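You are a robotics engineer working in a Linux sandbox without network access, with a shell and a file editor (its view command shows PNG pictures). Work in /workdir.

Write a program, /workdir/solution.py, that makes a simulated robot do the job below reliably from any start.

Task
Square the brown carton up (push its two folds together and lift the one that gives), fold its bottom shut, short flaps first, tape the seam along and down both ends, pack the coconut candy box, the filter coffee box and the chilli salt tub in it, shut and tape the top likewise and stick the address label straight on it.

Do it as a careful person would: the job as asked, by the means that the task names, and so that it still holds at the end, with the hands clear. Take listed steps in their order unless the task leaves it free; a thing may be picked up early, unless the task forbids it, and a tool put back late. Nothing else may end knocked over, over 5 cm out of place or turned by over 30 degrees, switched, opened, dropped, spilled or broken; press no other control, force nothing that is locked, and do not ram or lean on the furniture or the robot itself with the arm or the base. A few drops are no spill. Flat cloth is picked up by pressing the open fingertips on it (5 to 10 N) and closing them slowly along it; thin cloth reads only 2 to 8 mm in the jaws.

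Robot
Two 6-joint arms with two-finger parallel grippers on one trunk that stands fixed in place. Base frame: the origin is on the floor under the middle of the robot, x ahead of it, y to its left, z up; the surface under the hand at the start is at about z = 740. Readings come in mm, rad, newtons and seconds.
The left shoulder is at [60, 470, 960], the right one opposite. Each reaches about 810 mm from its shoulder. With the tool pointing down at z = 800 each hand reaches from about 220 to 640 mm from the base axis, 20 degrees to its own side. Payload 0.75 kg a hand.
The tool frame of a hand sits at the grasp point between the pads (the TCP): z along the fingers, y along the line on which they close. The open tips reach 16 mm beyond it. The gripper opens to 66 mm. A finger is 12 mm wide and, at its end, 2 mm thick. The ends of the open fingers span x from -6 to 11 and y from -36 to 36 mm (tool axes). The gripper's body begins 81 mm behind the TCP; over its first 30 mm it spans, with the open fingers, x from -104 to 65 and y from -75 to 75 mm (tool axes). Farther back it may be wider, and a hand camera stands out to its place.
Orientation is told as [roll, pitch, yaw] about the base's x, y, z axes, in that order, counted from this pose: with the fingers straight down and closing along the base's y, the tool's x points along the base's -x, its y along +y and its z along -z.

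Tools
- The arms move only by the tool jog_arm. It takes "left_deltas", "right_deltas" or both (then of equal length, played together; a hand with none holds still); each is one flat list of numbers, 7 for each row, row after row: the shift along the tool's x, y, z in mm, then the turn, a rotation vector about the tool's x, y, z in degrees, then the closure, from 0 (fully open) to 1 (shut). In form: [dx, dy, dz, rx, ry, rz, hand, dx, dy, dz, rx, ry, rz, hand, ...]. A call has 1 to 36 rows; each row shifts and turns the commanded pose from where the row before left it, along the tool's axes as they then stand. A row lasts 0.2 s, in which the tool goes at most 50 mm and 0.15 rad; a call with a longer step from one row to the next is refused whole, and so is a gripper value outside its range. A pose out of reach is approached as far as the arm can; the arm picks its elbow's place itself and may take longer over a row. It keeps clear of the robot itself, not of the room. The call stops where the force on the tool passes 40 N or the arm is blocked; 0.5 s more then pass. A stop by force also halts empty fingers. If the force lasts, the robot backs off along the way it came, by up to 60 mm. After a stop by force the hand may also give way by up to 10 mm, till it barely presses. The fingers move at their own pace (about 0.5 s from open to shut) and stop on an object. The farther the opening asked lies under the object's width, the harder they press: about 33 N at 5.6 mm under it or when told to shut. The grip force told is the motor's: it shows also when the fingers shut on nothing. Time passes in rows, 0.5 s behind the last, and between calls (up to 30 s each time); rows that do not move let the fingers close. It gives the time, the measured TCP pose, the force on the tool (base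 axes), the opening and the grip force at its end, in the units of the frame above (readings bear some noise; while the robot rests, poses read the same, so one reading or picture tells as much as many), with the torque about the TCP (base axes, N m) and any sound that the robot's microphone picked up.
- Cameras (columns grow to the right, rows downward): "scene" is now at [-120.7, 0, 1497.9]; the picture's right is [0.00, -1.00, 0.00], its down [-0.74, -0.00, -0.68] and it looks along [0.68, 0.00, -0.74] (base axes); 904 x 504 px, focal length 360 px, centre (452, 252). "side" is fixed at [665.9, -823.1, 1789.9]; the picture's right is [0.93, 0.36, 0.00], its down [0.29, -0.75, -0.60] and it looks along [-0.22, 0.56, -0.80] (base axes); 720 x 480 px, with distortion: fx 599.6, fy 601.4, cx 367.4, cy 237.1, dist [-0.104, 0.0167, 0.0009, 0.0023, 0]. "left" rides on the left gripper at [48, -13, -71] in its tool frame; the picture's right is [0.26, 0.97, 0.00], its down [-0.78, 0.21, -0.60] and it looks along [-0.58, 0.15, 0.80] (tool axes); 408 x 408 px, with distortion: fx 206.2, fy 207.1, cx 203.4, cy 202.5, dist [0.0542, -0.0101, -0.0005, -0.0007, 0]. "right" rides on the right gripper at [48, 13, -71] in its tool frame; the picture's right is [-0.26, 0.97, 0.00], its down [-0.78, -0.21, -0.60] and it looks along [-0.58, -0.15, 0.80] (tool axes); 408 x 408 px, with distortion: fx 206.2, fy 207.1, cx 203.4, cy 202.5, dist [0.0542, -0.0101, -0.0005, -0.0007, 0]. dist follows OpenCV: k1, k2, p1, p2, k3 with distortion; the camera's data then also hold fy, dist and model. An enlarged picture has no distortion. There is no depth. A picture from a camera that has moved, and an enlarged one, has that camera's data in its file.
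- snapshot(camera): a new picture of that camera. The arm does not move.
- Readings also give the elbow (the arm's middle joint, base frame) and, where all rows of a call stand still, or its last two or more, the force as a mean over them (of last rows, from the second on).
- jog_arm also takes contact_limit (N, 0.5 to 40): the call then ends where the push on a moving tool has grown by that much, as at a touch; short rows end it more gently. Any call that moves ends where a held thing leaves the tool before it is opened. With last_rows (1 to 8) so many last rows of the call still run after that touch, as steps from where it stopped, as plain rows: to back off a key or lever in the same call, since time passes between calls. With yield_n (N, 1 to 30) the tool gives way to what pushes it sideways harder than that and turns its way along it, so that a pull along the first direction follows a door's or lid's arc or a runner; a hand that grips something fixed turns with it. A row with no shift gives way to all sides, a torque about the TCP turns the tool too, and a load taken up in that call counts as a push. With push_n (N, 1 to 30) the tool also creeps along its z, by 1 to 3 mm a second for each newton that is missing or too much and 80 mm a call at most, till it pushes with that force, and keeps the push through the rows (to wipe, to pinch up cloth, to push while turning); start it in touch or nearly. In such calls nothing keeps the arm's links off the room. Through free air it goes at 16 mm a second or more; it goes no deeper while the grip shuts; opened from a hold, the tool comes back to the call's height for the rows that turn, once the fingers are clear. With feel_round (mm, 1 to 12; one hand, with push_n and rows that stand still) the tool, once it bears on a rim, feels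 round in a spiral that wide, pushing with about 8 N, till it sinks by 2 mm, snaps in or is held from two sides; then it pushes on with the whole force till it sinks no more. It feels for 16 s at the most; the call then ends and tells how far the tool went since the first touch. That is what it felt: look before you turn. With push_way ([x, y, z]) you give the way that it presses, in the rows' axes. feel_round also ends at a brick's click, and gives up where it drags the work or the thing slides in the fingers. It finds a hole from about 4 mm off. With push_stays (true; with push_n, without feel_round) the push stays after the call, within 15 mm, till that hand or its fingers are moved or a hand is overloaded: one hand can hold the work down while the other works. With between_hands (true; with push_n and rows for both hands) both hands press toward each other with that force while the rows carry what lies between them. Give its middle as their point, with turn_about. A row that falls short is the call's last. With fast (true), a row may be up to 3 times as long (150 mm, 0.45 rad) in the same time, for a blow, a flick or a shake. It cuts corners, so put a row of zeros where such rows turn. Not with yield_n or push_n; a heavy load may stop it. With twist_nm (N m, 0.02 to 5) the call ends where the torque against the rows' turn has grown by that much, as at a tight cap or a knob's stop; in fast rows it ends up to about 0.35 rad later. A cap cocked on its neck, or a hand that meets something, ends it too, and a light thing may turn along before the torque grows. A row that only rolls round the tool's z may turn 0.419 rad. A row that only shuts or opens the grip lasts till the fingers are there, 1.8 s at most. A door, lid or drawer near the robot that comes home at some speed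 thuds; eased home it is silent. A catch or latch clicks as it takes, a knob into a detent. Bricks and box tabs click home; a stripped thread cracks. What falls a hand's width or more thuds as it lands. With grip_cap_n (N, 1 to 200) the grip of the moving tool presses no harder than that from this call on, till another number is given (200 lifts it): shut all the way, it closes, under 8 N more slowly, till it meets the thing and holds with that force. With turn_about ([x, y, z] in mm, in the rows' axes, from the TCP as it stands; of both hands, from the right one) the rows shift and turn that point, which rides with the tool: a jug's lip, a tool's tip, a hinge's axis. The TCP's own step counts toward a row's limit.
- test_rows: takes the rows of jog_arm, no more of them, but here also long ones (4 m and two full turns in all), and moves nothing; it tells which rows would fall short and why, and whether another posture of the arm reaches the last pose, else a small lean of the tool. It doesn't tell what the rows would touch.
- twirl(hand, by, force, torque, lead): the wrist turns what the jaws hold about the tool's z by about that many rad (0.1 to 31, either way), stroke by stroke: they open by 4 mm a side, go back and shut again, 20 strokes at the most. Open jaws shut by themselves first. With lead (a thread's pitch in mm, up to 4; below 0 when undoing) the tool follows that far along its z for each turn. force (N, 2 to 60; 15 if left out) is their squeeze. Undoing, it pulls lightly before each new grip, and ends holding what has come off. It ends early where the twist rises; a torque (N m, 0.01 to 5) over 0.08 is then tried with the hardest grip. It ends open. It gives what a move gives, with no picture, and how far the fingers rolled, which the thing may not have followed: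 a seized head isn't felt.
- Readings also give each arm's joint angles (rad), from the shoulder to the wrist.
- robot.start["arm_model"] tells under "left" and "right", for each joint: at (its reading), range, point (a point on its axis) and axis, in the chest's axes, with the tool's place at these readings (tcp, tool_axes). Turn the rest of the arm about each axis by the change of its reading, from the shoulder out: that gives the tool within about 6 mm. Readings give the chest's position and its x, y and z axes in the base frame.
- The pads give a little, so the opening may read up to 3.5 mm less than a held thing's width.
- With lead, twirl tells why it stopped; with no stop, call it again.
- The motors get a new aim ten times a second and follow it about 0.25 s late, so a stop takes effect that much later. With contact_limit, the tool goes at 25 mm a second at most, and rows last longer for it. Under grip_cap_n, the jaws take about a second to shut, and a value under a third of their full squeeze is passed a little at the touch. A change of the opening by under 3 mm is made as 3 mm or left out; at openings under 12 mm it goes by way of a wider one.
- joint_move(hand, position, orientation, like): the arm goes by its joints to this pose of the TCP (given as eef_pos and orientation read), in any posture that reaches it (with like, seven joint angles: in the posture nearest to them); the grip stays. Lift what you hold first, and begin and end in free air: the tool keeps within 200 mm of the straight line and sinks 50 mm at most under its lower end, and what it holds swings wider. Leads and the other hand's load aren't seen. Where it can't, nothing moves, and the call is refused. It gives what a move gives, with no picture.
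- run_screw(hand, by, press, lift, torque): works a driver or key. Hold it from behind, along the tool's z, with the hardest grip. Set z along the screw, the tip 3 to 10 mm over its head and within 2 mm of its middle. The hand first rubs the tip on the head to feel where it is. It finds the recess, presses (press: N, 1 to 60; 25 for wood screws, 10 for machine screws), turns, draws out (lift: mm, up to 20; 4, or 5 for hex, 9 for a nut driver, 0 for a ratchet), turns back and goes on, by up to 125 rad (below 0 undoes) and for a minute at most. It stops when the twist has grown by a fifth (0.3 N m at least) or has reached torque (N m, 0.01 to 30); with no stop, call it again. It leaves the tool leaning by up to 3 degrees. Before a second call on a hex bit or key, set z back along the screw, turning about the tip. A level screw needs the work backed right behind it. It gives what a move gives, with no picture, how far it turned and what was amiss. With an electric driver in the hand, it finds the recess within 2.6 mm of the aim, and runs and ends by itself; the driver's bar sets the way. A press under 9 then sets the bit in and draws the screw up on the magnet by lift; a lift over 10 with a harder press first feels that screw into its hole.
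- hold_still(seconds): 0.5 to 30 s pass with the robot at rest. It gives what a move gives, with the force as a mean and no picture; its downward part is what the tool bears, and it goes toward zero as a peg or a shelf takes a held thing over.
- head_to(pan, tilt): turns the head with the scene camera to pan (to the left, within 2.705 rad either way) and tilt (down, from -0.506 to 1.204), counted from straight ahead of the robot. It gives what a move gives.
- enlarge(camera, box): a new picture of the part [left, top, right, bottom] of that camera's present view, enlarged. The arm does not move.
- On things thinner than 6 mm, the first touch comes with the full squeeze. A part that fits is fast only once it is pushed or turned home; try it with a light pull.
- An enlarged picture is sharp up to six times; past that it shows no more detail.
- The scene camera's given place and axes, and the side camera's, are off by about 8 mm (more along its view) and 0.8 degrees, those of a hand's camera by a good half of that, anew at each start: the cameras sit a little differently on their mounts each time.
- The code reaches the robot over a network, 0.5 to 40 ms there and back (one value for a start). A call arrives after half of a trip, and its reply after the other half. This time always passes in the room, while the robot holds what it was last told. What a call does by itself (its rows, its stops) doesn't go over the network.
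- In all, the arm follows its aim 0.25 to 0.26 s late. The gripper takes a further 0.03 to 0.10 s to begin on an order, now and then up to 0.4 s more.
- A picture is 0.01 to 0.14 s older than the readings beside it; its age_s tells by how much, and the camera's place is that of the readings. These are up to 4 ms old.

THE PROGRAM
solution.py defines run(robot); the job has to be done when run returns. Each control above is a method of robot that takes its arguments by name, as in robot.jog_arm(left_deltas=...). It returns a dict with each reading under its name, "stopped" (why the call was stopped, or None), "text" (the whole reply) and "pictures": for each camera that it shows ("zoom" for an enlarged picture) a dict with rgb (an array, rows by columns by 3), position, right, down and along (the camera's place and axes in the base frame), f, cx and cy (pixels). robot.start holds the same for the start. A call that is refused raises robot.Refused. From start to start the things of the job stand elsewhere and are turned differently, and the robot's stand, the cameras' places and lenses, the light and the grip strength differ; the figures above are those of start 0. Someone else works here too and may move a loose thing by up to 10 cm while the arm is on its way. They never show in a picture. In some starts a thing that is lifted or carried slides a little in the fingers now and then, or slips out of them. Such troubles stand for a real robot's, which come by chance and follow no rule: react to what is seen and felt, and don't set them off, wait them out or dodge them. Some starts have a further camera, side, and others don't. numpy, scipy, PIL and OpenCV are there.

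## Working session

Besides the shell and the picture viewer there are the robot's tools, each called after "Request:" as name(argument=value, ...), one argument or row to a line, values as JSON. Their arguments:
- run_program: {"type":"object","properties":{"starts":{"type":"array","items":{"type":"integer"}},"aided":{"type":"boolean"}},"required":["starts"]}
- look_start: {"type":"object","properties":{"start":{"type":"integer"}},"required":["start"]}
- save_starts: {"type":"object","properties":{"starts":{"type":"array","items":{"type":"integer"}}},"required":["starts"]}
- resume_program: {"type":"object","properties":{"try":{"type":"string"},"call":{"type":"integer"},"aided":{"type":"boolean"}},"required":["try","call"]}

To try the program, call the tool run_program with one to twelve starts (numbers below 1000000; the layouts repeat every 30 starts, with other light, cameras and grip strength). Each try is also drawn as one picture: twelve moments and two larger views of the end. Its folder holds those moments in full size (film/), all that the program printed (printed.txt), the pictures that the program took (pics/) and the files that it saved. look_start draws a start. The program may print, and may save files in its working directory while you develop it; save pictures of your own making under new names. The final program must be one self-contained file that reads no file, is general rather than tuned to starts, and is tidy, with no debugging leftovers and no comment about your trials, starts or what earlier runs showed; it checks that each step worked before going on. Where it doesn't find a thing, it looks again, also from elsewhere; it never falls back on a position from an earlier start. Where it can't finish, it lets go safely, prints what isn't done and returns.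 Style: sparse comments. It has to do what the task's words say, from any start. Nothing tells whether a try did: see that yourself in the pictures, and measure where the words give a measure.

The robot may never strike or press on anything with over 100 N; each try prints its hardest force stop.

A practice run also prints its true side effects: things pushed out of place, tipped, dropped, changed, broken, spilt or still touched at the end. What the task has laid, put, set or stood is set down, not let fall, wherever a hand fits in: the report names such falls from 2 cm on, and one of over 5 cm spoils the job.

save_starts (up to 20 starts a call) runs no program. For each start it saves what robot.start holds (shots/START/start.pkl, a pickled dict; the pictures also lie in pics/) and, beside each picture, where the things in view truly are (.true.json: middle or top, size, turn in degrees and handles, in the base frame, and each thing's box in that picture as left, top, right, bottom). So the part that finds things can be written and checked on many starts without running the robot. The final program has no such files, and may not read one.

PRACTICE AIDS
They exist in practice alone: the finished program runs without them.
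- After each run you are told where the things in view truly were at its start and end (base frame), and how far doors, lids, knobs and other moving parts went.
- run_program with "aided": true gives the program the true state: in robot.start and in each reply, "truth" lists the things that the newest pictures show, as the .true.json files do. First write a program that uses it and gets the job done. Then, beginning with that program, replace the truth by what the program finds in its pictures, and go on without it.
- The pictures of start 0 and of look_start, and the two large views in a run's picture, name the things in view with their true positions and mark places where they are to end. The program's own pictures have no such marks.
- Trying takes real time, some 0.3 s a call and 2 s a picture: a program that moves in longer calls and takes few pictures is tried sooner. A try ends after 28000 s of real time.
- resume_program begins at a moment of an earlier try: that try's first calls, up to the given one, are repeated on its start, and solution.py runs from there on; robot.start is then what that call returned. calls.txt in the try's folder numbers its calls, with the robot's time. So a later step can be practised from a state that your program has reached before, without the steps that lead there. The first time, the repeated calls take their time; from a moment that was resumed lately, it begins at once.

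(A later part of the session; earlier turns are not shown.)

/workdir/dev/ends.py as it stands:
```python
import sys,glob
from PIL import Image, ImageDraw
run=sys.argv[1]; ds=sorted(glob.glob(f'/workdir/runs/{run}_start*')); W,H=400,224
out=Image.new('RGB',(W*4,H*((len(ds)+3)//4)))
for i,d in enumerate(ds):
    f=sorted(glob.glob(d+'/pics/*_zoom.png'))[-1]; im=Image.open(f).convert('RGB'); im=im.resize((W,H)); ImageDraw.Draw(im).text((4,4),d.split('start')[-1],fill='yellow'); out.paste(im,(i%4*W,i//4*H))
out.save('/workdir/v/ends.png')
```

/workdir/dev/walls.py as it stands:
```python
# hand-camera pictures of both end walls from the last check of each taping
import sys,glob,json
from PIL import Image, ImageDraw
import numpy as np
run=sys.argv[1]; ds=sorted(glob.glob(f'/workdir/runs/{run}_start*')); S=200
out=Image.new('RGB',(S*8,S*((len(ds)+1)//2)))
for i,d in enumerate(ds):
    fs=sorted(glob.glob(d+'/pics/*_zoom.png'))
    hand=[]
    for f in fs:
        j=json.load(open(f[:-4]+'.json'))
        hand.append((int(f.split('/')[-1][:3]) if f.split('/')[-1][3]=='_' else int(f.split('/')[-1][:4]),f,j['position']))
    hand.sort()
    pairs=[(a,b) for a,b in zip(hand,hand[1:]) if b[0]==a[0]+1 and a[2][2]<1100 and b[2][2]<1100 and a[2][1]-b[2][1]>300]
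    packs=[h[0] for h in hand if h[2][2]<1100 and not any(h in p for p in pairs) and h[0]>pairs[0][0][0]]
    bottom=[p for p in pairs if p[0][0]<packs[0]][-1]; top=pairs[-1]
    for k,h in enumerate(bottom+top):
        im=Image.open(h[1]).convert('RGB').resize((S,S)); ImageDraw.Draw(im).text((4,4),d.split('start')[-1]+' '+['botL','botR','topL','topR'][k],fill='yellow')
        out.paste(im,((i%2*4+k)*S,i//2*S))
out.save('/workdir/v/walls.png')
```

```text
Not done: taping the bottom, turning the carton upright, packing the goods, folding the top shut, taping the top, sticking the label on.

start 191: the program ran to its end; ended at 956 s after 623 calls; force stops 0; side effects: none; picture: runs/103_start191/film.png
truly, at the start (base frame, mm): brown carton middle [447.0, -99.0, 742.0], turned -83.0 degrees; coconut candy box middle [392.0, 90.0, 757.0], turned -6.0 degrees; brown carton inside top [402.0, -104.0, 823.0], turned -83.0 degrees; filter coffee box middle [498.0, 270.0, 760.0], turned -174.0 degrees; chilli salt tub middle [526.0, 96.0, 763.0], turned -132.0 degrees; address label middle [659.0, 167.0, 815.0], turned -79.0 degrees; brown carton back bottom flap middle [376.0, -269.0, 751.0], turned to 0.0 degrees (shut 90.0, open 0.0); brown carton front bottom flap middle [356.0, -110.0, 742.0], turned to 0.0 degrees (shut 90.0, open 0.0); brown carton back wall middle [466.0, -257.0, 751.0], turned to 178.0 degrees (shut 90.0, open 0.0); brown carton left bottom flap middle [356.0, -80.0, 748.0], turned to 0.0 degrees (shut 90.0, open 0.0); brown carton right bottom flap middle [383.0, -298.0, 745.0], turned to -0.0 degrees (shut 90.0, open 0.0); brown carton left wall middle [443.0, -69.0, 748.0], turned to 2.0 degrees (shut 90.0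, open 0.0); brown carton right wall middle [470.0, -287.0, 745.0], turned to 2.0 degrees (shut 90.0, open 0.0); brown carton back top flap middle [557.0, -246.0, 751.0], turned to 0.0 degrees (shut 90.0, open 0.0); brown carton front top flap middle [537.0, -87.0, 742.0], turned to 0.0 degrees (shut 90.0, open 0.0); brown carton left top flap middle [530.0, -58.0, 748.0], turned to 0.0 degrees (shut 90.0, open 0.0)
truly, at the end (base frame, mm): brown carton middle [479.0, -202.0, 792.0], turned -91.0 degrees; coconut candy box middle [420.0, -141.0, 764.0], turned -3.0 degrees; brown carton inside top [397.0, -201.0, 748.0], turned -91.0 degrees; filter coffee box middle [429.0, -208.0, 765.0], turned 177.0 degrees; chilli salt tub middle [346.0, -206.0, 768.0], turned 97.0 degrees; address label middle [357.0, -195.0, 845.0], turned 179.0 degrees; brown carton right top flap middle [397.0, -269.0, 839.0], turned to 90.0 degrees (shut 90.0, open 0.0); brown carton front top flap middle [438.0, -201.0, 843.0], turned to 90.2 degrees (shut 90.0, open 0.0); brown carton back top flap middle [356.0, -195.0, 843.0], turned to 90.3 degrees (shut 90.0, open 0.0); brown carton right wall middle [395.0, -310.0, 792.0], turned to 91.8 degrees (shut 90.0, open 0.0); brown carton left top flap middle [398.0, -127.0, 839.0], turned to 90.0 degrees (shut 90.0, open 0.0)
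truly, parts that move: brown carton back bottom flap turns from 90 (shut) to 0 (open) degrees: 0 at the start, 0 to 90.7 on the way, 90 at the end; brown carton front bottom flap turns from 90 (shut) to 0 (open) degrees: 0 at the start, 0 to 90.4 on the way, 90 at the end; brown carton back wall turns from 90 (shut) to 0 (open) degrees: 178 at the start, 45 to 178 on the way, 88.2 at the end; brown carton left bottom flap turns from 90 (shut) to 0 (open) degrees: 0 at the start, 0 to 105.3 on the way, 89.7 at the end; brown carton right bottom flap turns from 90 (shut) to 0 (open) degrees: -0 at the start, -0 to 156.2 on the way, 89.7 at the end; brown carton left wall turns from 90 (shut) to 0 (open) degrees: 2 at the start, 2 to 135 on the way, 91.8 at the end; brown carton right wall turns from 90 (shut) to 0 (open) degrees: 2 at the start, 2 to 135 on the way, 91.8 at the end; brown carton back top flap turns from 90 (shut) to 0 (open) degrees: 0 at the start, -0.1 to 90.3 on the way, 90.3 at the end
Trouble packing the goods: the filter coffee box is not well in the fingers.
Trouble packing the goods: the chilli salt tub has slipped out of the fingers.
The carton is packed, taped and labelled.

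start 192: the program ran to its end; ended at 839 s after 543 calls; force stops 0; side effects: none; picture: runs/103_start192/film.png
truly, at the start (base frame, mm): brown carton middle [400.0, -120.0, 742.0], turned -90.0 degrees; coconut candy box middle [320.0, 60.0, 757.0], turned 0.0 degrees; brown carton inside top [355.0, -120.0, 823.0], turned -90.0 degrees; filter coffee box middle [437.0, 260.0, 760.0], turned 0.0 degrees; chilli salt tub middle [282.0, 302.0, 763.0], turned 103.0 degrees; address label middle [505.0, 160.0, 815.0], turned -90.0 degrees; brown carton left wall middle [400.0, -90.0, 748.0], turned to 2.0 degrees (shut 90.0, open 0.0); brown carton left bottom flap middle [313.0, -90.0, 748.0], turned to 0.0 degrees (shut 90.0, open 0.0); brown carton front bottom flap middle [309.0, -120.0, 742.0], turned to 0.0 degrees (shut 90.0, open 0.0); brown carton back wall middle [400.0, -280.0, 751.0], turned to 178.0 degrees (shut 90.0, open 0.0); brown carton left top flap middle [487.0, -90.0, 748.0], turned to 0.0 degrees (shut 90.0, open 0.0); brown carton front top flap middle [491.0, -120.0, 742.0], turned to 0.0 degrees (shut 90.0, open 0.0); brown carton back bottom flap middle [309.0, -280.0, 751.0], turned to 0.0 degrees (shut 90.0, open 0.0); brown carton right wall middle [400.0, -310.0, 745.0], turned to 2.0 degrees (shut 90.0, open 0.0); brown carton back top flap middle [491.0, -280.0, 751.0], turned to 0.0 degrees (shut 90.0, open 0.0); brown carton right bottom flap middle [313.0, -310.0, 745.0], turned to -0.0 degrees (shut 90.0, open 0.0)
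truly, at the end (base frame, mm): brown carton middle [440.0, -219.0, 792.0], turned -91.0 degrees; coconut candy box middle [375.0, -159.0, 764.0], turned 2.0 degrees; filter coffee box middle [392.0, -222.0, 765.0], turned -1.0 degrees; chilli salt tub middle [310.0, -220.0, 766.0], turned -79.0 degrees; address label middle [319.0, -215.0, 845.0], turned 179.0 degrees; brown carton right top flap middle [357.0, -288.0, 837.0], turned to 93.0 degrees (shut 90.0, open 0.0); brown carton front top flap middle [399.0, -218.0, 843.0], turned to 90.0 degrees (shut 90.0, open 0.0); brown carton back top flap middle [317.0, -216.0, 843.0], turned to 90.3 degrees (shut 90.0, open 0.0); brown carton right wall middle [356.0, -329.0, 792.0], turned to 90.3 degrees (shut 90.0, open 0.0); brown carton left top flap middle [359.0, -146.0, 839.0], turned to 90.0 degrees (shut 90.0, open 0.0)
truly, parts that move: brown carton left wall turns from 90 (shut) to 0 (open) degrees: 2 at the start, 2 to 135 on the way, 90.3 at the end; brown carton left bottom flap turns from 90 (shut) to 0 (open) degrees: 0 at the start, 0 to 105.9 on the way, 89.7 at the end; brown carton front bottom flap turns from 90 (shut) to 0 (open) degrees: 0 at the start, 0 to 90.3 on the way, 90 at the end; brown carton back wall turns from 90 (shut) to 0 (open) degrees: 178 at the start, 45 to 178 on the way, 89.7 at the end; brown carton left top flap turns from 90 (shut) to 0 (open) degrees: 0 at the start, 0 to 105.8 on the way, 90 at the end; brown carton front top flap turns from 90 (shut) to 0 (open) degrees: 0 at the start, -2 to 90.5 on the way, 90 at the end; brown carton back bottom flap turns from 90 (shut) to 0 (open) degrees: 0 at the start, 0 to 90.4 on the way, 90 at the end; brown carton right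 wall turns from 90 (shut) to 0 (open) degrees: 2 at the start, 2 to 135 on the way, 90.3 at the end
Trouble packing the goods: a pose is out of reach.
The carton is packed, taped and labelled.

start 193: the program ran to its end; ended at 859 s after 558 calls; force stops 0; side effects: none; picture: runs/103_start193/film.png
truly, at the start (base frame, mm): brown carton middle [317.0, -172.0, 742.0], turned -91.0 degrees; coconut candy box middle [488.0, 19.0, 757.0], turned -22.0 degrees; brown carton inside top [273.0, -171.0, 823.0], turned -91.0 degrees; filter coffee box middle [253.0, 222.0, 760.0], turned 152.0 degrees; chilli salt tub middle [305.0, 68.0, 763.0], turned 34.0 degrees; address label middle [471.0, 180.0, 815.0], turned -80.0 degrees; brown carton back top flap middle [405.0, -334.0, 751.0], turned to 0.0 degrees (shut 90.0, open 0.0); brown carton back wall middle [314.0, -332.0, 751.0], turned to 178.0 degrees (shut 90.0, open 0.0); brown carton right top flap middle [401.0, -364.0, 745.0], turned to -0.0 degrees (shut 90.0, open 0.0); brown carton right wall middle [314.0, -362.0, 745.0], turned to 2.0 degrees (shut 90.0, open 0.0); brown carton front top flap middle [409.0, -174.0, 742.0], turned to 0.0 degrees (shut 90.0, open 0.0); brown carton left top flap middle [405.0, -144.0, 748.0], turned to 0.0 degrees (shut 90.0, open 0.0); label feeder middle [496.0, 185.0, 777.0], turned -80.0 degrees; brown carton left wall middle [318.0, -142.0, 748.0], turned to 2.0 degrees (shut 90.0, open 0.0); brown carton back bottom flap middle [223.0, -330.0, 751.0], turned to 0.0 degrees (shut 90.0, open 0.0); brown carton right bottom flap middle [226.0, -360.0, 745.0], turned to -0.0 degrees (shut 90.0, open 0.0)
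truly, at the end (base frame, mm): brown carton middle [448.0, -215.0, 792.0], turned -91.0 degrees; coconut candy box middle [384.0, -160.0, 764.0], turned -1.0 degrees; brown carton inside top [367.0, -214.0, 748.0], turned -91.0 degrees; filter coffee box middle [401.0, -222.0, 765.0], turned 180.0 degrees; chilli salt tub middle [319.0, -222.0, 768.0], turned -145.0 degrees; address label middle [328.0, -214.0, 845.0], turned 180.0 degrees; brown carton right top flap middle [366.0, -285.0, 838.0], turned to 91.1 degrees (shut 90.0, open 0.0); brown carton front top flap middle [408.0, -214.0, 843.0], turned to 90.3 degrees (shut 90.0, open 0.0); brown carton back top flap middle [325.0, -213.0, 843.0], turned to 90.3 degrees (shut 90.0, open 0.0); brown carton right wall middle [365.0, -325.0, 792.0], turned to 90.1 degrees (shut 90.0, open 0.0); brown carton left top flap middle [367.0, -142.0, 839.0], turned to 90.0 degrees (shut 90.0, open 0.0)
truly, parts that move: brown carton back top flap turns from 90 (shut) to 0 (open) degrees: 0 at the start, -1.1 to 90.3 on the way, 90.3 at the end; brown carton back wall turns from 90 (shut) to 0 (open) degrees: 178 at the start, 45 to 178 on the way, 89.9 at the end; brown carton right top flap turns from 90 (shut) to 0 (open) degrees: -0 at the start, -0 to 154.2 on the way, 91.1 at the end; brown carton right wall turns from 90 (shut) to 0 (open) degrees: 2 at the start, 2 to 135 on the way, 90.1 at the end; brown carton front top flap turns from 90 (shut) to 0 (open) degrees: 0 at the start, -1.4 to 90.6 on the way, 90.3 at the end; brown carton left top flap turns from 90 (shut) to 0 (open) degrees: 0 at the start, 0 to 106.1 on the way, 90 at the end; brown carton left wall turns from 90 (shut) to 0 (open) degrees: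 2 at the start, 2 to 135 on the way, 90.1 at the end; brown carton back bottom flap turns from 90 (shut) to 0 (open) degrees: 0 at the start, 0 to 90.7 on the way, 90 at the end
Trouble packing the goods: the coconut candy box is not well in the fingers.
The carton is packed, taped and labelled.
```

```bash
cd /workdir; python3 dev/ends.py 103; python3 dev/walls.py 103; ls runs/103_start190 runs/103_start190/pics | head -150; tail -130 runs/103_start190/calls.txt | awk '{printf "%s:%s:%s ", $1,$2,$4}'
```

```text
runs/103_start190:
calls.txt
film
film.png
pics
printed.txt
solution.py

runs/103_start190/pics:
000_left.json
000_left.png
000_right.json
000_right.png
000_scene.json
000_scene.png
000_side.json
000_side.png
004_scene.json
004_scene.png
008_zoom.json
008_zoom.png
010_zoom.json
010_zoom.png
012_zoom.json
012_zoom.png
014_zoom.json
014_zoom.png
017_zoom.json
017_zoom.png
019_zoom.json
019_zoom.png
021_zoom.json
021_zoom.png
024_zoom.json
024_zoom.png
030_zoom.json
030_zoom.png
032_zoom.json
032_zoom.png
035_zoom.json
035_zoom.png
037_zoom.json
037_zoom.png
039_zoom.json
039_zoom.png
041_zoom.json
041_zoom.png
044_zoom.json
044_zoom.png
046_zoom.json
046_zoom.png
050_zoom.json
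050_zoom.png
051_zoom.json
051_zoom.png
052_zoom.json
052_zoom.png
054_zoom.json
054_zoom.png
055_zoom.json
055_zoom.png
056_zoom.json
056_zoom.png
057_zoom.json
057_zoom.png
058_zoom.json
058_zoom.png
067_zoom.json
067_zoom.png
079_zoom.json
079_zoom.png
080_zoom.json
080_zoom.png
089_zoom.json
089_zoom.png
102_zoom.json
102_zoom.png
108_zoom.json
108_zoom.png
113_zoom.json
113_zoom.png
119_zoom.json
119_zoom.png
127_zoom.json
127_zoom.png
136_zoom.json
136_zoom.png
143_zoom.json
143_zoom.png
144_zoom.json
144_zoom.png
155_zoom.json
155_zoom.png
163_zoom.json
163_zoom.png
164_zoom.json
164_zoom.png
175_zoom.json
175_zoom.png
180_zoom.json
180_zoom.png
186_zoom.json
186_zoom.png
194_zoom.json
194_zoom.png
199_zoom.json
199_zoom.png
209_zoom.json
209_zoom.png
213_zoom.json
213_zoom.png
217_zoom.json
217_zoom.png
223_zoom.json
223_zoom.png
226_zoom.json
226_zoom.png
229_zoom.json
229_zoom.png
230_zoom.json
230_zoom.png
241_zoom.json
241_zoom.png
248_zoom.json
248_zoom.png
291_zoom.json
291_zoom.png
292_zoom.json
292_zoom.png
293_zoom.json
293_zoom.png
301_zoom.json
301_zoom.png
302_zoom.json
302_zoom.png
303_zoom.json
303_zoom.png
308_zoom.json
308_zoom.png
309_zoom.json
309_zoom.png
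310_zoom.json
310_zoom.png
318_zoom.json
318_zoom.png
319_zoom.json
319_zoom.png
320_zoom.json
320_zoom.png
327_zoom.json
208:307.4:jog_arm 209:309.2:joint_move 210:311.9:joint_move 211:314.1:joint_move 212:315.4:jog_arm 213:315.4:enlarge 214:317.4:jog_arm 215:319.3:jog_arm 216:320.0:jog_arm 217:324.4:jog_arm 218:325.1:jog_arm 219:326.2:jog_arm 220:326.9:jog_arm 221:327.6:jog_arm 222:328.4:jog_arm 223:330.5:jog_arm 224:331.6:jog_arm 225:333.3:jog_arm 226:334.1:jog_arm 227:335.5:jog_arm 228:336.2:jog_arm 229:336.9:jog_arm 230:338.2:jog_arm 231:344.0:jog_arm 232:344.9:jog_arm 233:346.8:jog_arm 234:349.2:jog_arm 235:351.1:jog_arm 236:352.0:jog_arm 237:352.7:jog_arm 238:354.1:jog_arm 239:354.8:jog_arm 240:355.5:jog_arm 241:356.2:jog_arm 242:357.1:jog_arm 243:358.8:jog_arm 244:361.3:jog_arm 245:362.4:jog_arm 246:363.8:jog_arm 247:366.7:jog_arm 248:368.8:joint_move 249:371.3:jog_arm 250:372.8:hold_still 251:375.0:jog_arm 252:375.9:joint_move 253:375.9:enlarge 254:376.2:enlarge 255:376.3:enlarge 256:382.1:joint_move 257:383.8:joint_move 258:385.0:jog_arm 259:387.4:jog_arm 260:389.5:jog_arm 261:391.2:joint_move 262:391.2:enlarge 263:391.5:enlarge 264:391.5:enlarge 265:397.4:joint_move 266:399.4:joint_move 267:401.6:jog_arm 268:403.3:joint_move 269:403.3:enlarge 270:403.6:enlarge 271:403.7:enlarge 272:409.2:joint_move 273:411.0:joint_move 274:411.7:jog_arm 275:414.0:jog_arm 276:416.2:jog_arm 277:417.9:joint_move 278:417.9:enlarge 279:418.1:enlarge 280:418.2:enlarge 281:423.6:joint_move 282:425.3:joint_move 283:426.0:jog_arm 284:431.8:jog_arm 285:433.2:joint_move 286:433.2:enlarge 287:440.6:joint_move 288:442.2:joint_move 289:442.9:jog_arm 290:448.6:jog_arm 291:450.0:joint_move 292:450.0:enlarge 293:460.1:joint_move 294:461.9:joint_move 295:462.6:jog_arm 296:464.9:jog_arm 297:467.1:jog_arm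 298:468.8:joint_move 299:468.8:enlarge 300:469.1:enlarge 301:469.1:enlarge 302:474.7:joint_move 303:476.7:joint_move 304:477.4:jog_arm 305:478.6:jog_arm 306:480.9:jog_arm 307:482.9:joint_move 308:482.9:enlarge 309:483.2:enlarge 310:483.3:enlarge 311:489.5:joint_move 312:491.2:joint_move 313:491.9:jog_arm 314:497.7:jog_arm 315:499.1:joint_move 316:499.1:enlarge 317:509.4:joint_move 318:511.4:joint_move 319:512.6:jog_arm 320:514.9:jog_arm 321:517.3:jog_arm 322:519.2:joint_move 323:519.2:enlarge 324:519.6:enlarge 325:519.6:enlarge 326:525.4:joint_move 327:527.1:joint_move 328:527.8:jog_arm 329:533.5:jog_arm 330:535.0:joint_move 331:535.0:enlarge 332:545.6:joint_move 333:547.7:joint_move 334:548.6:jog_arm 335:550.2:jog_arm 336:552.3:jog_arm 337:554.5:joint_move Traceback (most recent call last):
  File "/workdir/dev/walls.py", line 16, in <module>
    bottom=[p for p in pairs if p[0][0]<packs[0]][-1]; top=pairs[-1]
           ~~~~~~~~~~~~~~~~~~~~~~~~~~~~~~~~~~~~~~^^^^
IndexError: list index out of range
```

View /workdir/v/ends.png

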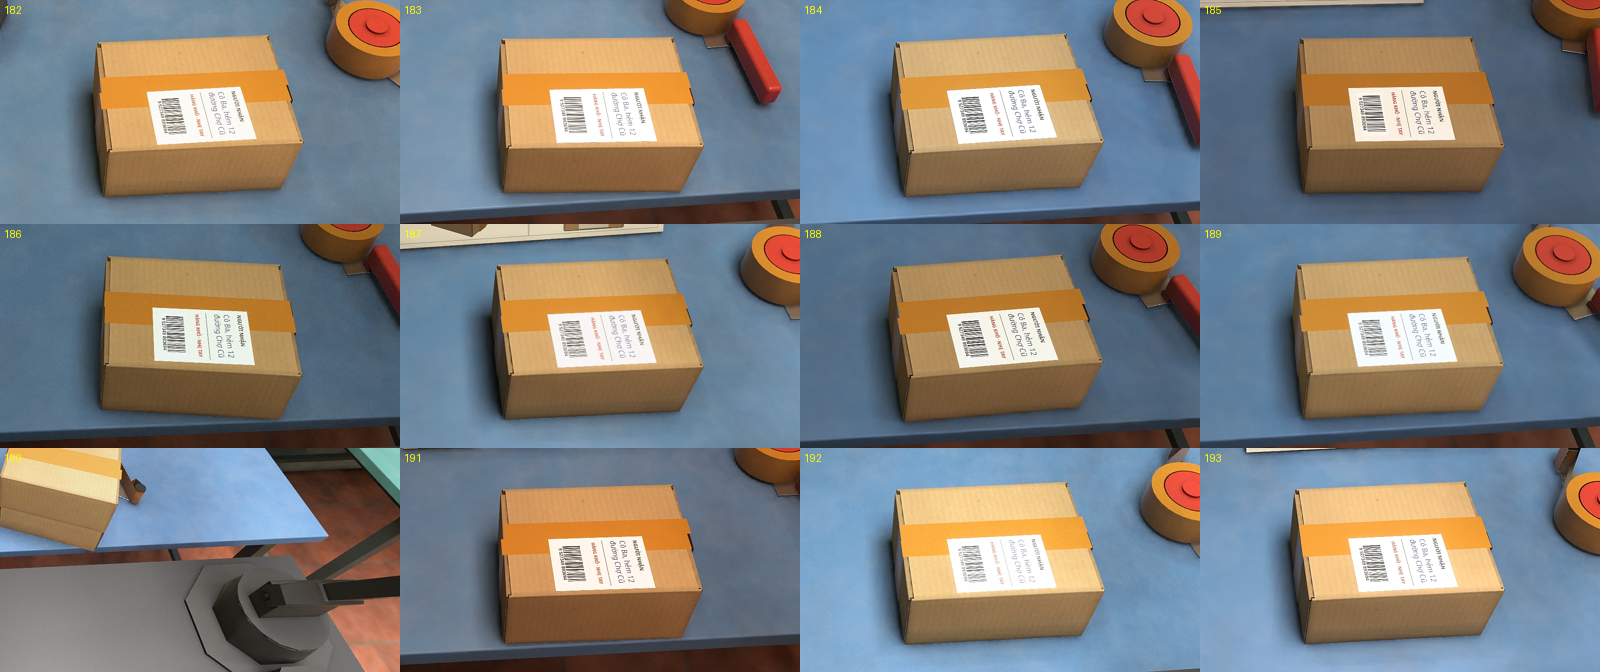

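View /workdir/v/walls.png

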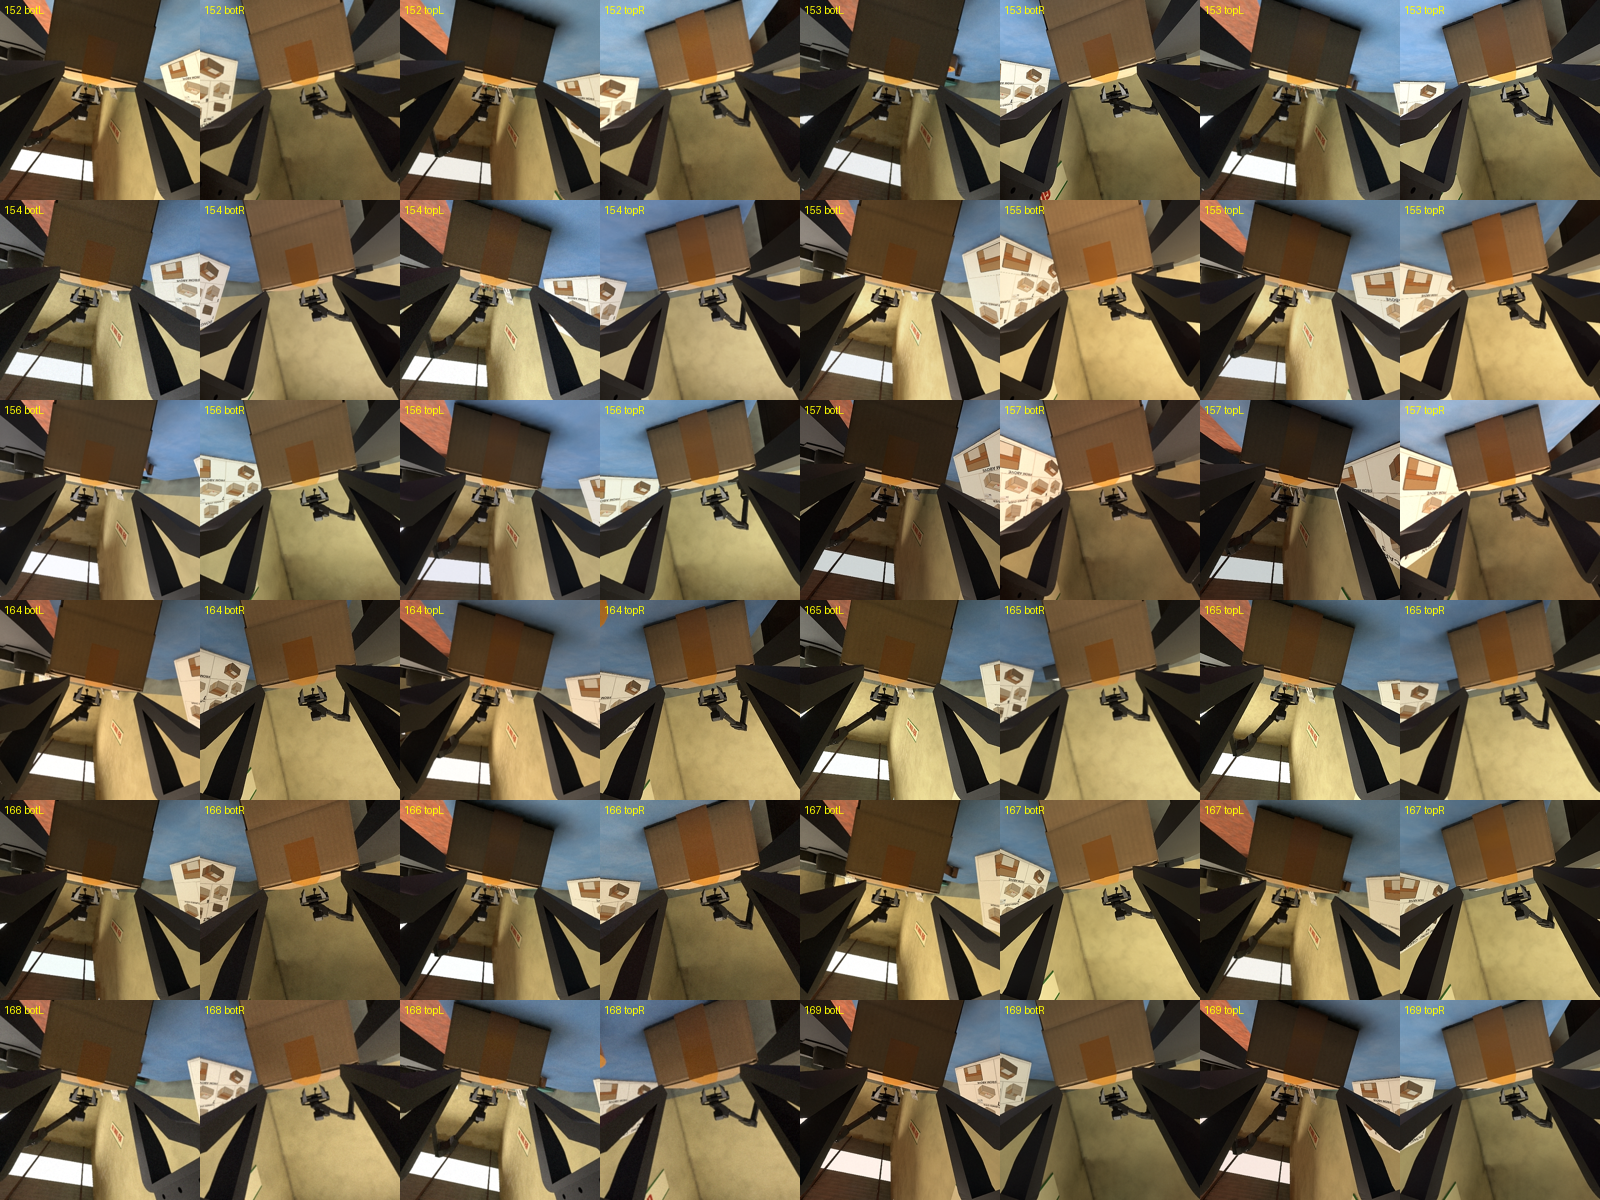

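View /workdir/runs/103_start190/film.png

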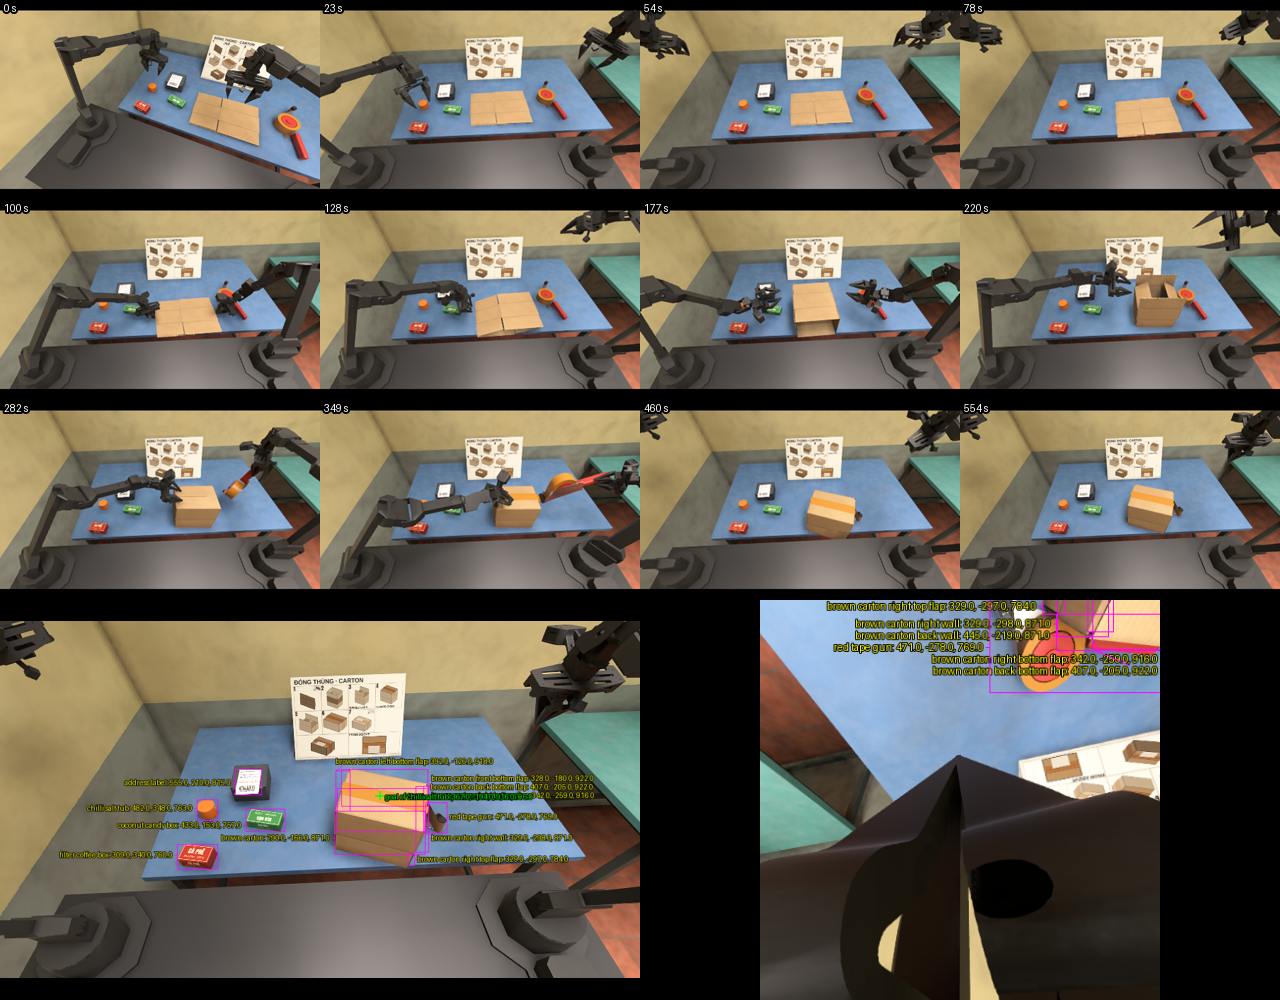

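```bash
cd /workdir; cat dev/walls.py; cat dev/pics.py; sed -n '/^def find_gun/,$p' src/c_vision.py; cat src/d_start.py
```

```text
# hand-camera pictures of both end walls from the last check of each taping
import sys,glob,json
from PIL import Image, ImageDraw
import numpy as np
run=sys.argv[1]; ds=sorted(glob.glob(f'/workdir/runs/{run}_start*')); S=200
out=Image.new('RGB',(S*8,S*((len(ds)+1)//2)))
for i,d in enumerate(ds):
    fs=sorted(glob.glob(d+'/pics/*_zoom.png'))
    hand=[]
    for f in fs:
        j=json.load(open(f[:-4]+'.json'))
        hand.append((int(f.split('/')[-1][:3]) if f.split('/')[-1][3]=='_' else int(f.split('/')[-1][:4]),f,j['position']))
    hand.sort()
    pairs=[(a,b) for a,b in zip(hand,hand[1:]) if b[0]==a[0]+1 and a[2][2]<1100 and b[2][2]<1100 and a[2][1]-b[2][1]>300]
    packs=[h[0] for h in hand if h[2][2]<1100 and not any(h in p for p in pairs) and h[0]>pairs[0][0][0]]
    bottom=[p for p in pairs if p[0][0]<packs[0]][-1]; top=pairs[-1]
    for k,h in enumerate(bottom+top):
        im=Image.open(h[1]).convert('RGB').resize((S,S)); ImageDraw.Draw(im).text((4,4),d.split('start')[-1]+' '+['botL','botR','topL','topR'][k],fill='yellow')
        out.paste(im,((i%2*4+k)*S,i//2*S))
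out.save('/workdir/v/walls.png')
# python3 dev/pics.py RUN_startN t0 t1 [cols width]: montage of the program's pictures between two robot times
import sys,glob,json
from PIL import Image, ImageDraw
d='/workdir/runs/'+sys.argv[1]; t0,t1=map(float,sys.argv[2:4]); cols,w=(map(int,sys.argv[4:6]) if len(sys.argv)>4 else (4,400))
ts=[(int(l.split()[0]),float(l.split()[1])) for l in open(d+'/calls.txt') if 'enlarge' in l]
fs=sorted(glob.glob(d+'/pics/*_zoom.png'),key=lambda f:int(f.split('/')[-1].split('_')[0]))
print(len(ts),len(fs))
sel=[(n,t,f) for (n,t),f in zip(ts,fs) if t0<=t<=t1]
h=int(w*.56); out=Image.new('RGB',(cols*w,h*((len(sel)+cols-1)//cols)))
for i,(n,t,f) in enumerate(sel):
    im=Image.open(f).convert('RGB'); im.thumbnail((w,h)); ImageDraw.Draw(im).text((4,4),f'call {n} t {t} {f.split("/")[-1][:4]}',fill='yellow'); out.paste(im,(i%cols*w,i//cols*h))
out.save('/workdir/v/m.png')
def find_gun(sight, known=None):
    def pose(x, y, yaw):
        return Pose(vec(x, y, GUN_HEIGHT) - Rz(yaw) @ HUB, Rz(yaw))

    def layer(part, own, others):
        return lambda *x: [pose(*x).place(part)], own, others

    layers = [layer(GUN_HANDLE, ['red'], ['table']), layer(GUN_ROLL, ['card', 'red'], ['table']),
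              layer(GUN_DISC, ['red'], ['card'])]
    guesses = [[(*middle(outline), yaw) for yaw in range(-60, 91, 15)]
               for area, outline in sight.blobs(sight.colour('red'), GUN_HEIGHT + 24, 1500)
               if area < 5000 and sight.share([cylinder(*middle(outline), 52, (GUN_HEIGHT + 24,))], 'card') > .3]
    for starts in guesses + ([[(*known.at(*HUB)[:2], known.yaw)]] if known else []):
        x, quality = sight.fit(layers, starts, (6, 6, 4))
        if quality > .85 and sight.share(layers[0][0](*x), 'red') > .25 and sight.share(layers[1][0](*x), 'card') > .2:
            return pose(*x)
    raise Failed('the tape gun is not seen')


def find_fallen_gun(sight, carton):
    """The gun on its plate, upside down, on edge or leaning on the trunk; the shiny plate may show any colour."""
    shown = cv2.dilate(sight.draw(carton), np.ones((9, 9))) == 0
    table = [outline for _, outline in sight.blobs(sight.colour('table'), TABLE, 8000)]
    sight.classes = {name: mask & shown for name, mask in sight.classes.items()}
    sight.classes['red'] &= sight.draw([TRUNK_TOP] + (table and [np.vstack(table)])) > 0

    def fitted(rest, height, outline):
        def pose(x, y, yaw):
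            return Pose(vec(x, y, height), Rz(yaw) @ rest)

        def layer(from_hub, from_plate, own, others):
            def shape(*x):
                gun = pose(*x)
                return [gun.place(part) for part in (from_hub if (sight.origin - gun.P) @ gun.R[:, 2] > 0 else from_plate)]
            return shape, own, others

        layers = [layer([GUN_ROLL, GUN_NOSE], [GUN_ROLL, GUN_NOSE], ['card'], ['table', 'red']),
                  layer([GUN_HANDLE, GUN_DISC], [GUN_HANDLE, GUN_DISC * vec(1, 1, -1)], ['red'] * 4, ['table', 'card']),
                  layer([], [GUN_PLATE], ['card', 'white'], [])]
        starts = [(*middle(sight.ground(sight.project(outline), height + (rest @ spot)[2])) - (Rz(yaw) @ rest @ spot)[:2], yaw)
                  for yaw in range(0, 360, 30) for spot in (GRIP, HUB)]
        x, quality = sight.fit(layers, starts, (10, 10, 8), covering=True)
        masks = covered([sight.draw(shape(*x)) for shape, _, _ in layers])
        roll, red, plate = ((mask * sight.weight(*colours)).sum() for mask, (_, *colours) in zip(masks, layers))
        return (roll + red + plate) * (quality > .8 and red > 4000 * sight.scale(outline[0]) ** 2), pose(*x)

    options = [fitted(*rest, outline) for area, outline in sight.blobs(sight.colour('red'), GUN_HEIGHT, 500)
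               if area < 12000 and middle(outline)[1] < -120
               for rest in GUN_RESTS + GUN_ON_TRUNK * bool(middle(outline)[0] < 280)]
    support, gun = max(options, key=lambda o: o[0], default=(0, None))
    print('fallen', vec(*[o[0] for o in options]).round(-3) / 1000)  # DEV
    if support <= 0:
        raise Failed('the tape gun is not seen')
    return gun


def find_label(sight, z, wanted):
    mask = cv2.morphologyEx(sight.colour('white').astype(np.uint8), cv2.MORPH_CLOSE, np.ones((7, 7)))
    for _, outline in sight.blobs(mask, z, 5000):
        centre, size, angle = cv2.minAreaRect(outline[:, :2].astype(np.float32))
        if abs(max(size) - 114) < 14 and abs(min(size) - 76) < 10 and wanted(vec(*centre)):
            return Pose(vec(*centre, z), Rz(wrap(angle + 90 * (size[1] > size[0]), 180)))
    raise Failed('the label is not seen')


def find_table_edge(sight):
    """The x of the table's near edge where the carton is worked on; the blue rim below it shows 20 mm nearer."""
    xs, ys = np.mgrid[150:450:2., -620:350:10.]
    u = sight.project(np.dstack([xs, ys, np.full_like(xs, TABLE)])).astype(np.float32)
    blue = cv2.remap(sight.colour('table').astype(np.uint8), u[..., 0], u[..., 1], cv2.INTER_NEAREST)
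    solid = cv2.erode(blue, np.ones((5, 1), np.uint8))
    seen = solid.any(0)
    if seen.sum() < 20:
        raise Failed('the table is not seen')
    lines = [xs[solid.argmax(0), 0][seen] - slope * (ys[0, seen] - WORK_Y) for slope in np.linspace(-.2, .2, 41)]
    edges = max(lines, key=lambda e: (np.abs(e - np.percentile(e, 25)) < 4).sum())
    return float(np.percentile(edges, 25)) + 16


# ---------------------------------------------------------------- finding the bearings

HEAD = -.06, .87
SHOWING = [(0, .4, 2.8, -.8, -1.5, -.8), (.1, -.2, 2.4, -1.7, -1.3, -.1), (-.1, .5, 1.9, -1.9, -1.5, -.2),
           (.7, .8, 1.3, -1.9, -1.2, .2), (1, .9, 1.1, -1.3, -1, -.1), (1, .7, 1.6, -.7, -.8, .2),
           (1, .9, .8, 1.2, 1, -1.8), (.4, .1, 1.8, .6, 1.6, -1.8)]
EXPECTED_ERROR = np.r_[6, 6, 9, .01, .01, .01, np.tile(np.r_[vec(1.4, .6, .6, 3.5, .9, 3.5) * DEG, 3, 3, 3], 2)]
RESTING = vec(0, 1.2, 0)


def assume(rig, x):
    rig.camera_error, rig.left.zero, rig.left.mount, rig.right.zero, rig.right.mount = np.split(
        x * EXPECTED_ERROR, (6, 12, 15, 21))


def adjust(job):
    """Solve for the camera's mounting and the arms' errors, from the fingertips seen and the table touched."""
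    rig = job.rig

    def misses(x):
        assume(rig, x)
        out = []
        for side, motors, gap, picture, finger, pixel in job.sightings:
            arm, sight = getattr(rig, side), Sight(picture, rig.camera_error)
            way = arm.way_at(motors + arm.zero)
            out += list((sight.project(way.P + way.R[:, 1] * finger * gap / 2) - pixel) / sight.scale(way.P))
        for side, motors in job.touches:
            arm = getattr(rig, side)
            way = arm.way_at(motors + arm.zero)
            out += [way.P[2] - 3 * abs(way.R[2, 0]) - TABLE] * 3
        return np.r_[out, x * .7]

    plans = [arm.plan - arm.zero for arm in rig.arms]
    for loss in ('soft_l1', 'cauchy'):
        job.errors = least_squares(misses, job.errors, loss=loss, f_scale=3, max_nfev=12).x
    spread = np.median(np.abs(misses(job.errors)[:-len(job.errors)]))
    for arm, plan in zip(rig.arms, plans):
        arm.plan = plan + arm.zero
        arm.goal = arm.way_at(arm.plan)
    rig.wide.correct(rig.camera_error)
    print('cal', len(job.sightings), spread.round(2), rig.camera_error[:3].round(1), *[f'{(a.zero / DEG).round(1)} {a.mount.round(1)}' for a in rig.arms]) if job.touches else 0  # DEV
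    return spread


def calibrate(job):
    """Show the fingertips to the scene camera in several postures."""
    rig = job.rig
    rig.park()
    rig.face(*HEAD)
    rig.table_colour = find_table_colour(rig.wide.rgb)
    shots = []
    for arm in rig.arms:
        poses = np.array(SHOWING) * JOINT_SIGN[arm.side]
        arm.jump(np.r_[PARKED, poses[0, 3:]])
        for q in poses:
            arm.jump(q)
            shots.append((arm, arm.motors, arm.gap, rig.look(arm.now.P, 280)))
        arm.park()
        arm.jump(np.r_[PARKED, RESTING])
    for reach in (70, 20, 6):
        job.sightings = []
        for arm, motors, gap, sight in shots:
            sight.correct(rig.camera_error)
            job.sightings += [(arm.side, motors, gap, dict(sight.picture, rgb=None), *tip)
                              for tip in sight.fingertips(arm.way_at(motors + arm.zero).opened(gap), reach)]
        spread = adjust(job) if job.sightings else 9
    if spread > 2 or min(sum(s[0] == arm.side for s in job.sightings) for arm in rig.arms) < 7:
        raise Failed('the fingertips are not seen clearly')


def touch_table(job):
    """Lower both hands until they rest on the table, and correct the arms' heights by that."""
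    rig = job.rig
    heights = {arm: [arm.now.P[2]] for arm in rig.arms}
    for _ in range(14):
        rig.play({arm: [arm.goal.moved(-Z * 2.5)] for arm in heights})
        for arm, zs in list(heights.items()):
            zs.append(arm.now.P[2])
            if len(zs) > 3 and zs[-4] - zs[-1] < 2.2:
                job.touches += [(arm.side, arm.motors)] * bool(zs[-1] < TABLE + 8.5)
                print('touch', arm.side, vec(*zs).round(1), 'aim', arm.goal.P[2].round(1), end='; ')  # DEV
                del heights[arm]
        if not heights:
            return adjust(job)
    raise Failed('the table is not felt')


def search(rig, find, near=None, height=260):
    """Look for a thing about the place where it should be, then everywhere, then with the arms and the head moved."""
    if near is not None:
        try:
            return find(rig.look(near, height))
        except Failed:
            pass
    try:
        return find(rig.look(vec(430, -80, TABLE), 760))
    except Failed:
        pass
    for pan in (.3, -.4):
        rig.face(pan, HEAD[1])
        try:
            return find(rig.look(vec(430, 700 * pan, TABLE), 760))
        except Failed as failure:
            reason = failure
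        finally:
            rig.face(*HEAD)
    raise reason


class Job:
    """What is known of the things, and how often the present step has been tried."""

    def __init__(self, rig):
        self.rig, self.left, self.right = rig, rig.left, rig.right
        self.edge = self.work = self.lying = self.box = self.label = None
        self.gun = self.gun_home = self.gun_left = self.carried = None
        self.goods, self.packed, self.sightings, self.touches = {}, [], [], []
        self.errors = np.zeros(len(EXPECTED_ERROR))
        self.folded, self.taped, self.tries = False, False, 0


def obstacles(job, but=None, carton=True):
    """Blocks to keep clear of: goods, the label and its feeder, the tape gun and the standing carton."""
    gun, label = job.gun_home, job.label
    blocks = [(pose, vec(*good[2:5]) / 2) for good, pose in job.goods.items() if good != but]
    blocks += [(label, vec(58, 39, 4)), (Pose(label.at(26, 0, -35), label.R), vec(61, 62, 38)),
               (Pose(gun.at(0, -25, 0), gun.R), vec(155, 22, 18))]
    blocks += [(Pose(gun.at(*HUB), Rz(a)), vec(54, 22, 26)) for a in (0, 45, 90, 135)]
    return blocks + [(job.box, vec(88, 118, 135))] * bool(carton and job.box)


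def see_flat(job):
    x, y, yaw = search(job.rig, find_flat)
    job.lying = vec(x, y, yaw, 2, 0)
    return Pose(vec(x, y, TABLE), Rz(yaw))


def see_label(job):
    near = job.label and job.label.P
    job.label = search(job.rig, lambda sight: find_label(sight, LABEL_HEIGHT, lambda p: p[1] > -50), near)
    return job.label


def see_goods(job):
    """Look for the goods that are not packed yet."""
    carton = job.box.place(carton_shape(90, STRAIGHT, SHUT)) if job.box else lying_shape(*job.lying)
    ignored = [*carton, job.gun_home.place(np.vstack([GUN_HANDLE, GUN_ROLL]))]
    known = {good.name: pose.P for good, pose in job.goods.items()}
    job.goods = dict(search(job.rig, lambda sight: find_good(sight, good, ignored), known.get(good.name))
                     for good in GOODS if all(good.name != other.name for other in job.packed))


def survey(job):
    rig = job.rig
    calibrate(job)
    job.edge = search(rig, find_table_edge)
    job.work = vec(np.clip(job.edge + 90, 365, 410), WORK_Y, TABLE)
    job.gun_home = job.gun_left = search(rig, find_gun)
    see_flat(job)
    see_label(job)
    see_goods(job)
    compare(job); print('edge', job.edge)  # DEV
```

```bash
cd /workdir; sed -i 's/^    packs=.*/    if "Not done" in open(d+"\/printed.txt").read(): continue\n&/' dev/walls.py; python3 dev/walls.py 103; python3 dev/pics.py 103_start190 370 560 5 320
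```

```text
78 78
```

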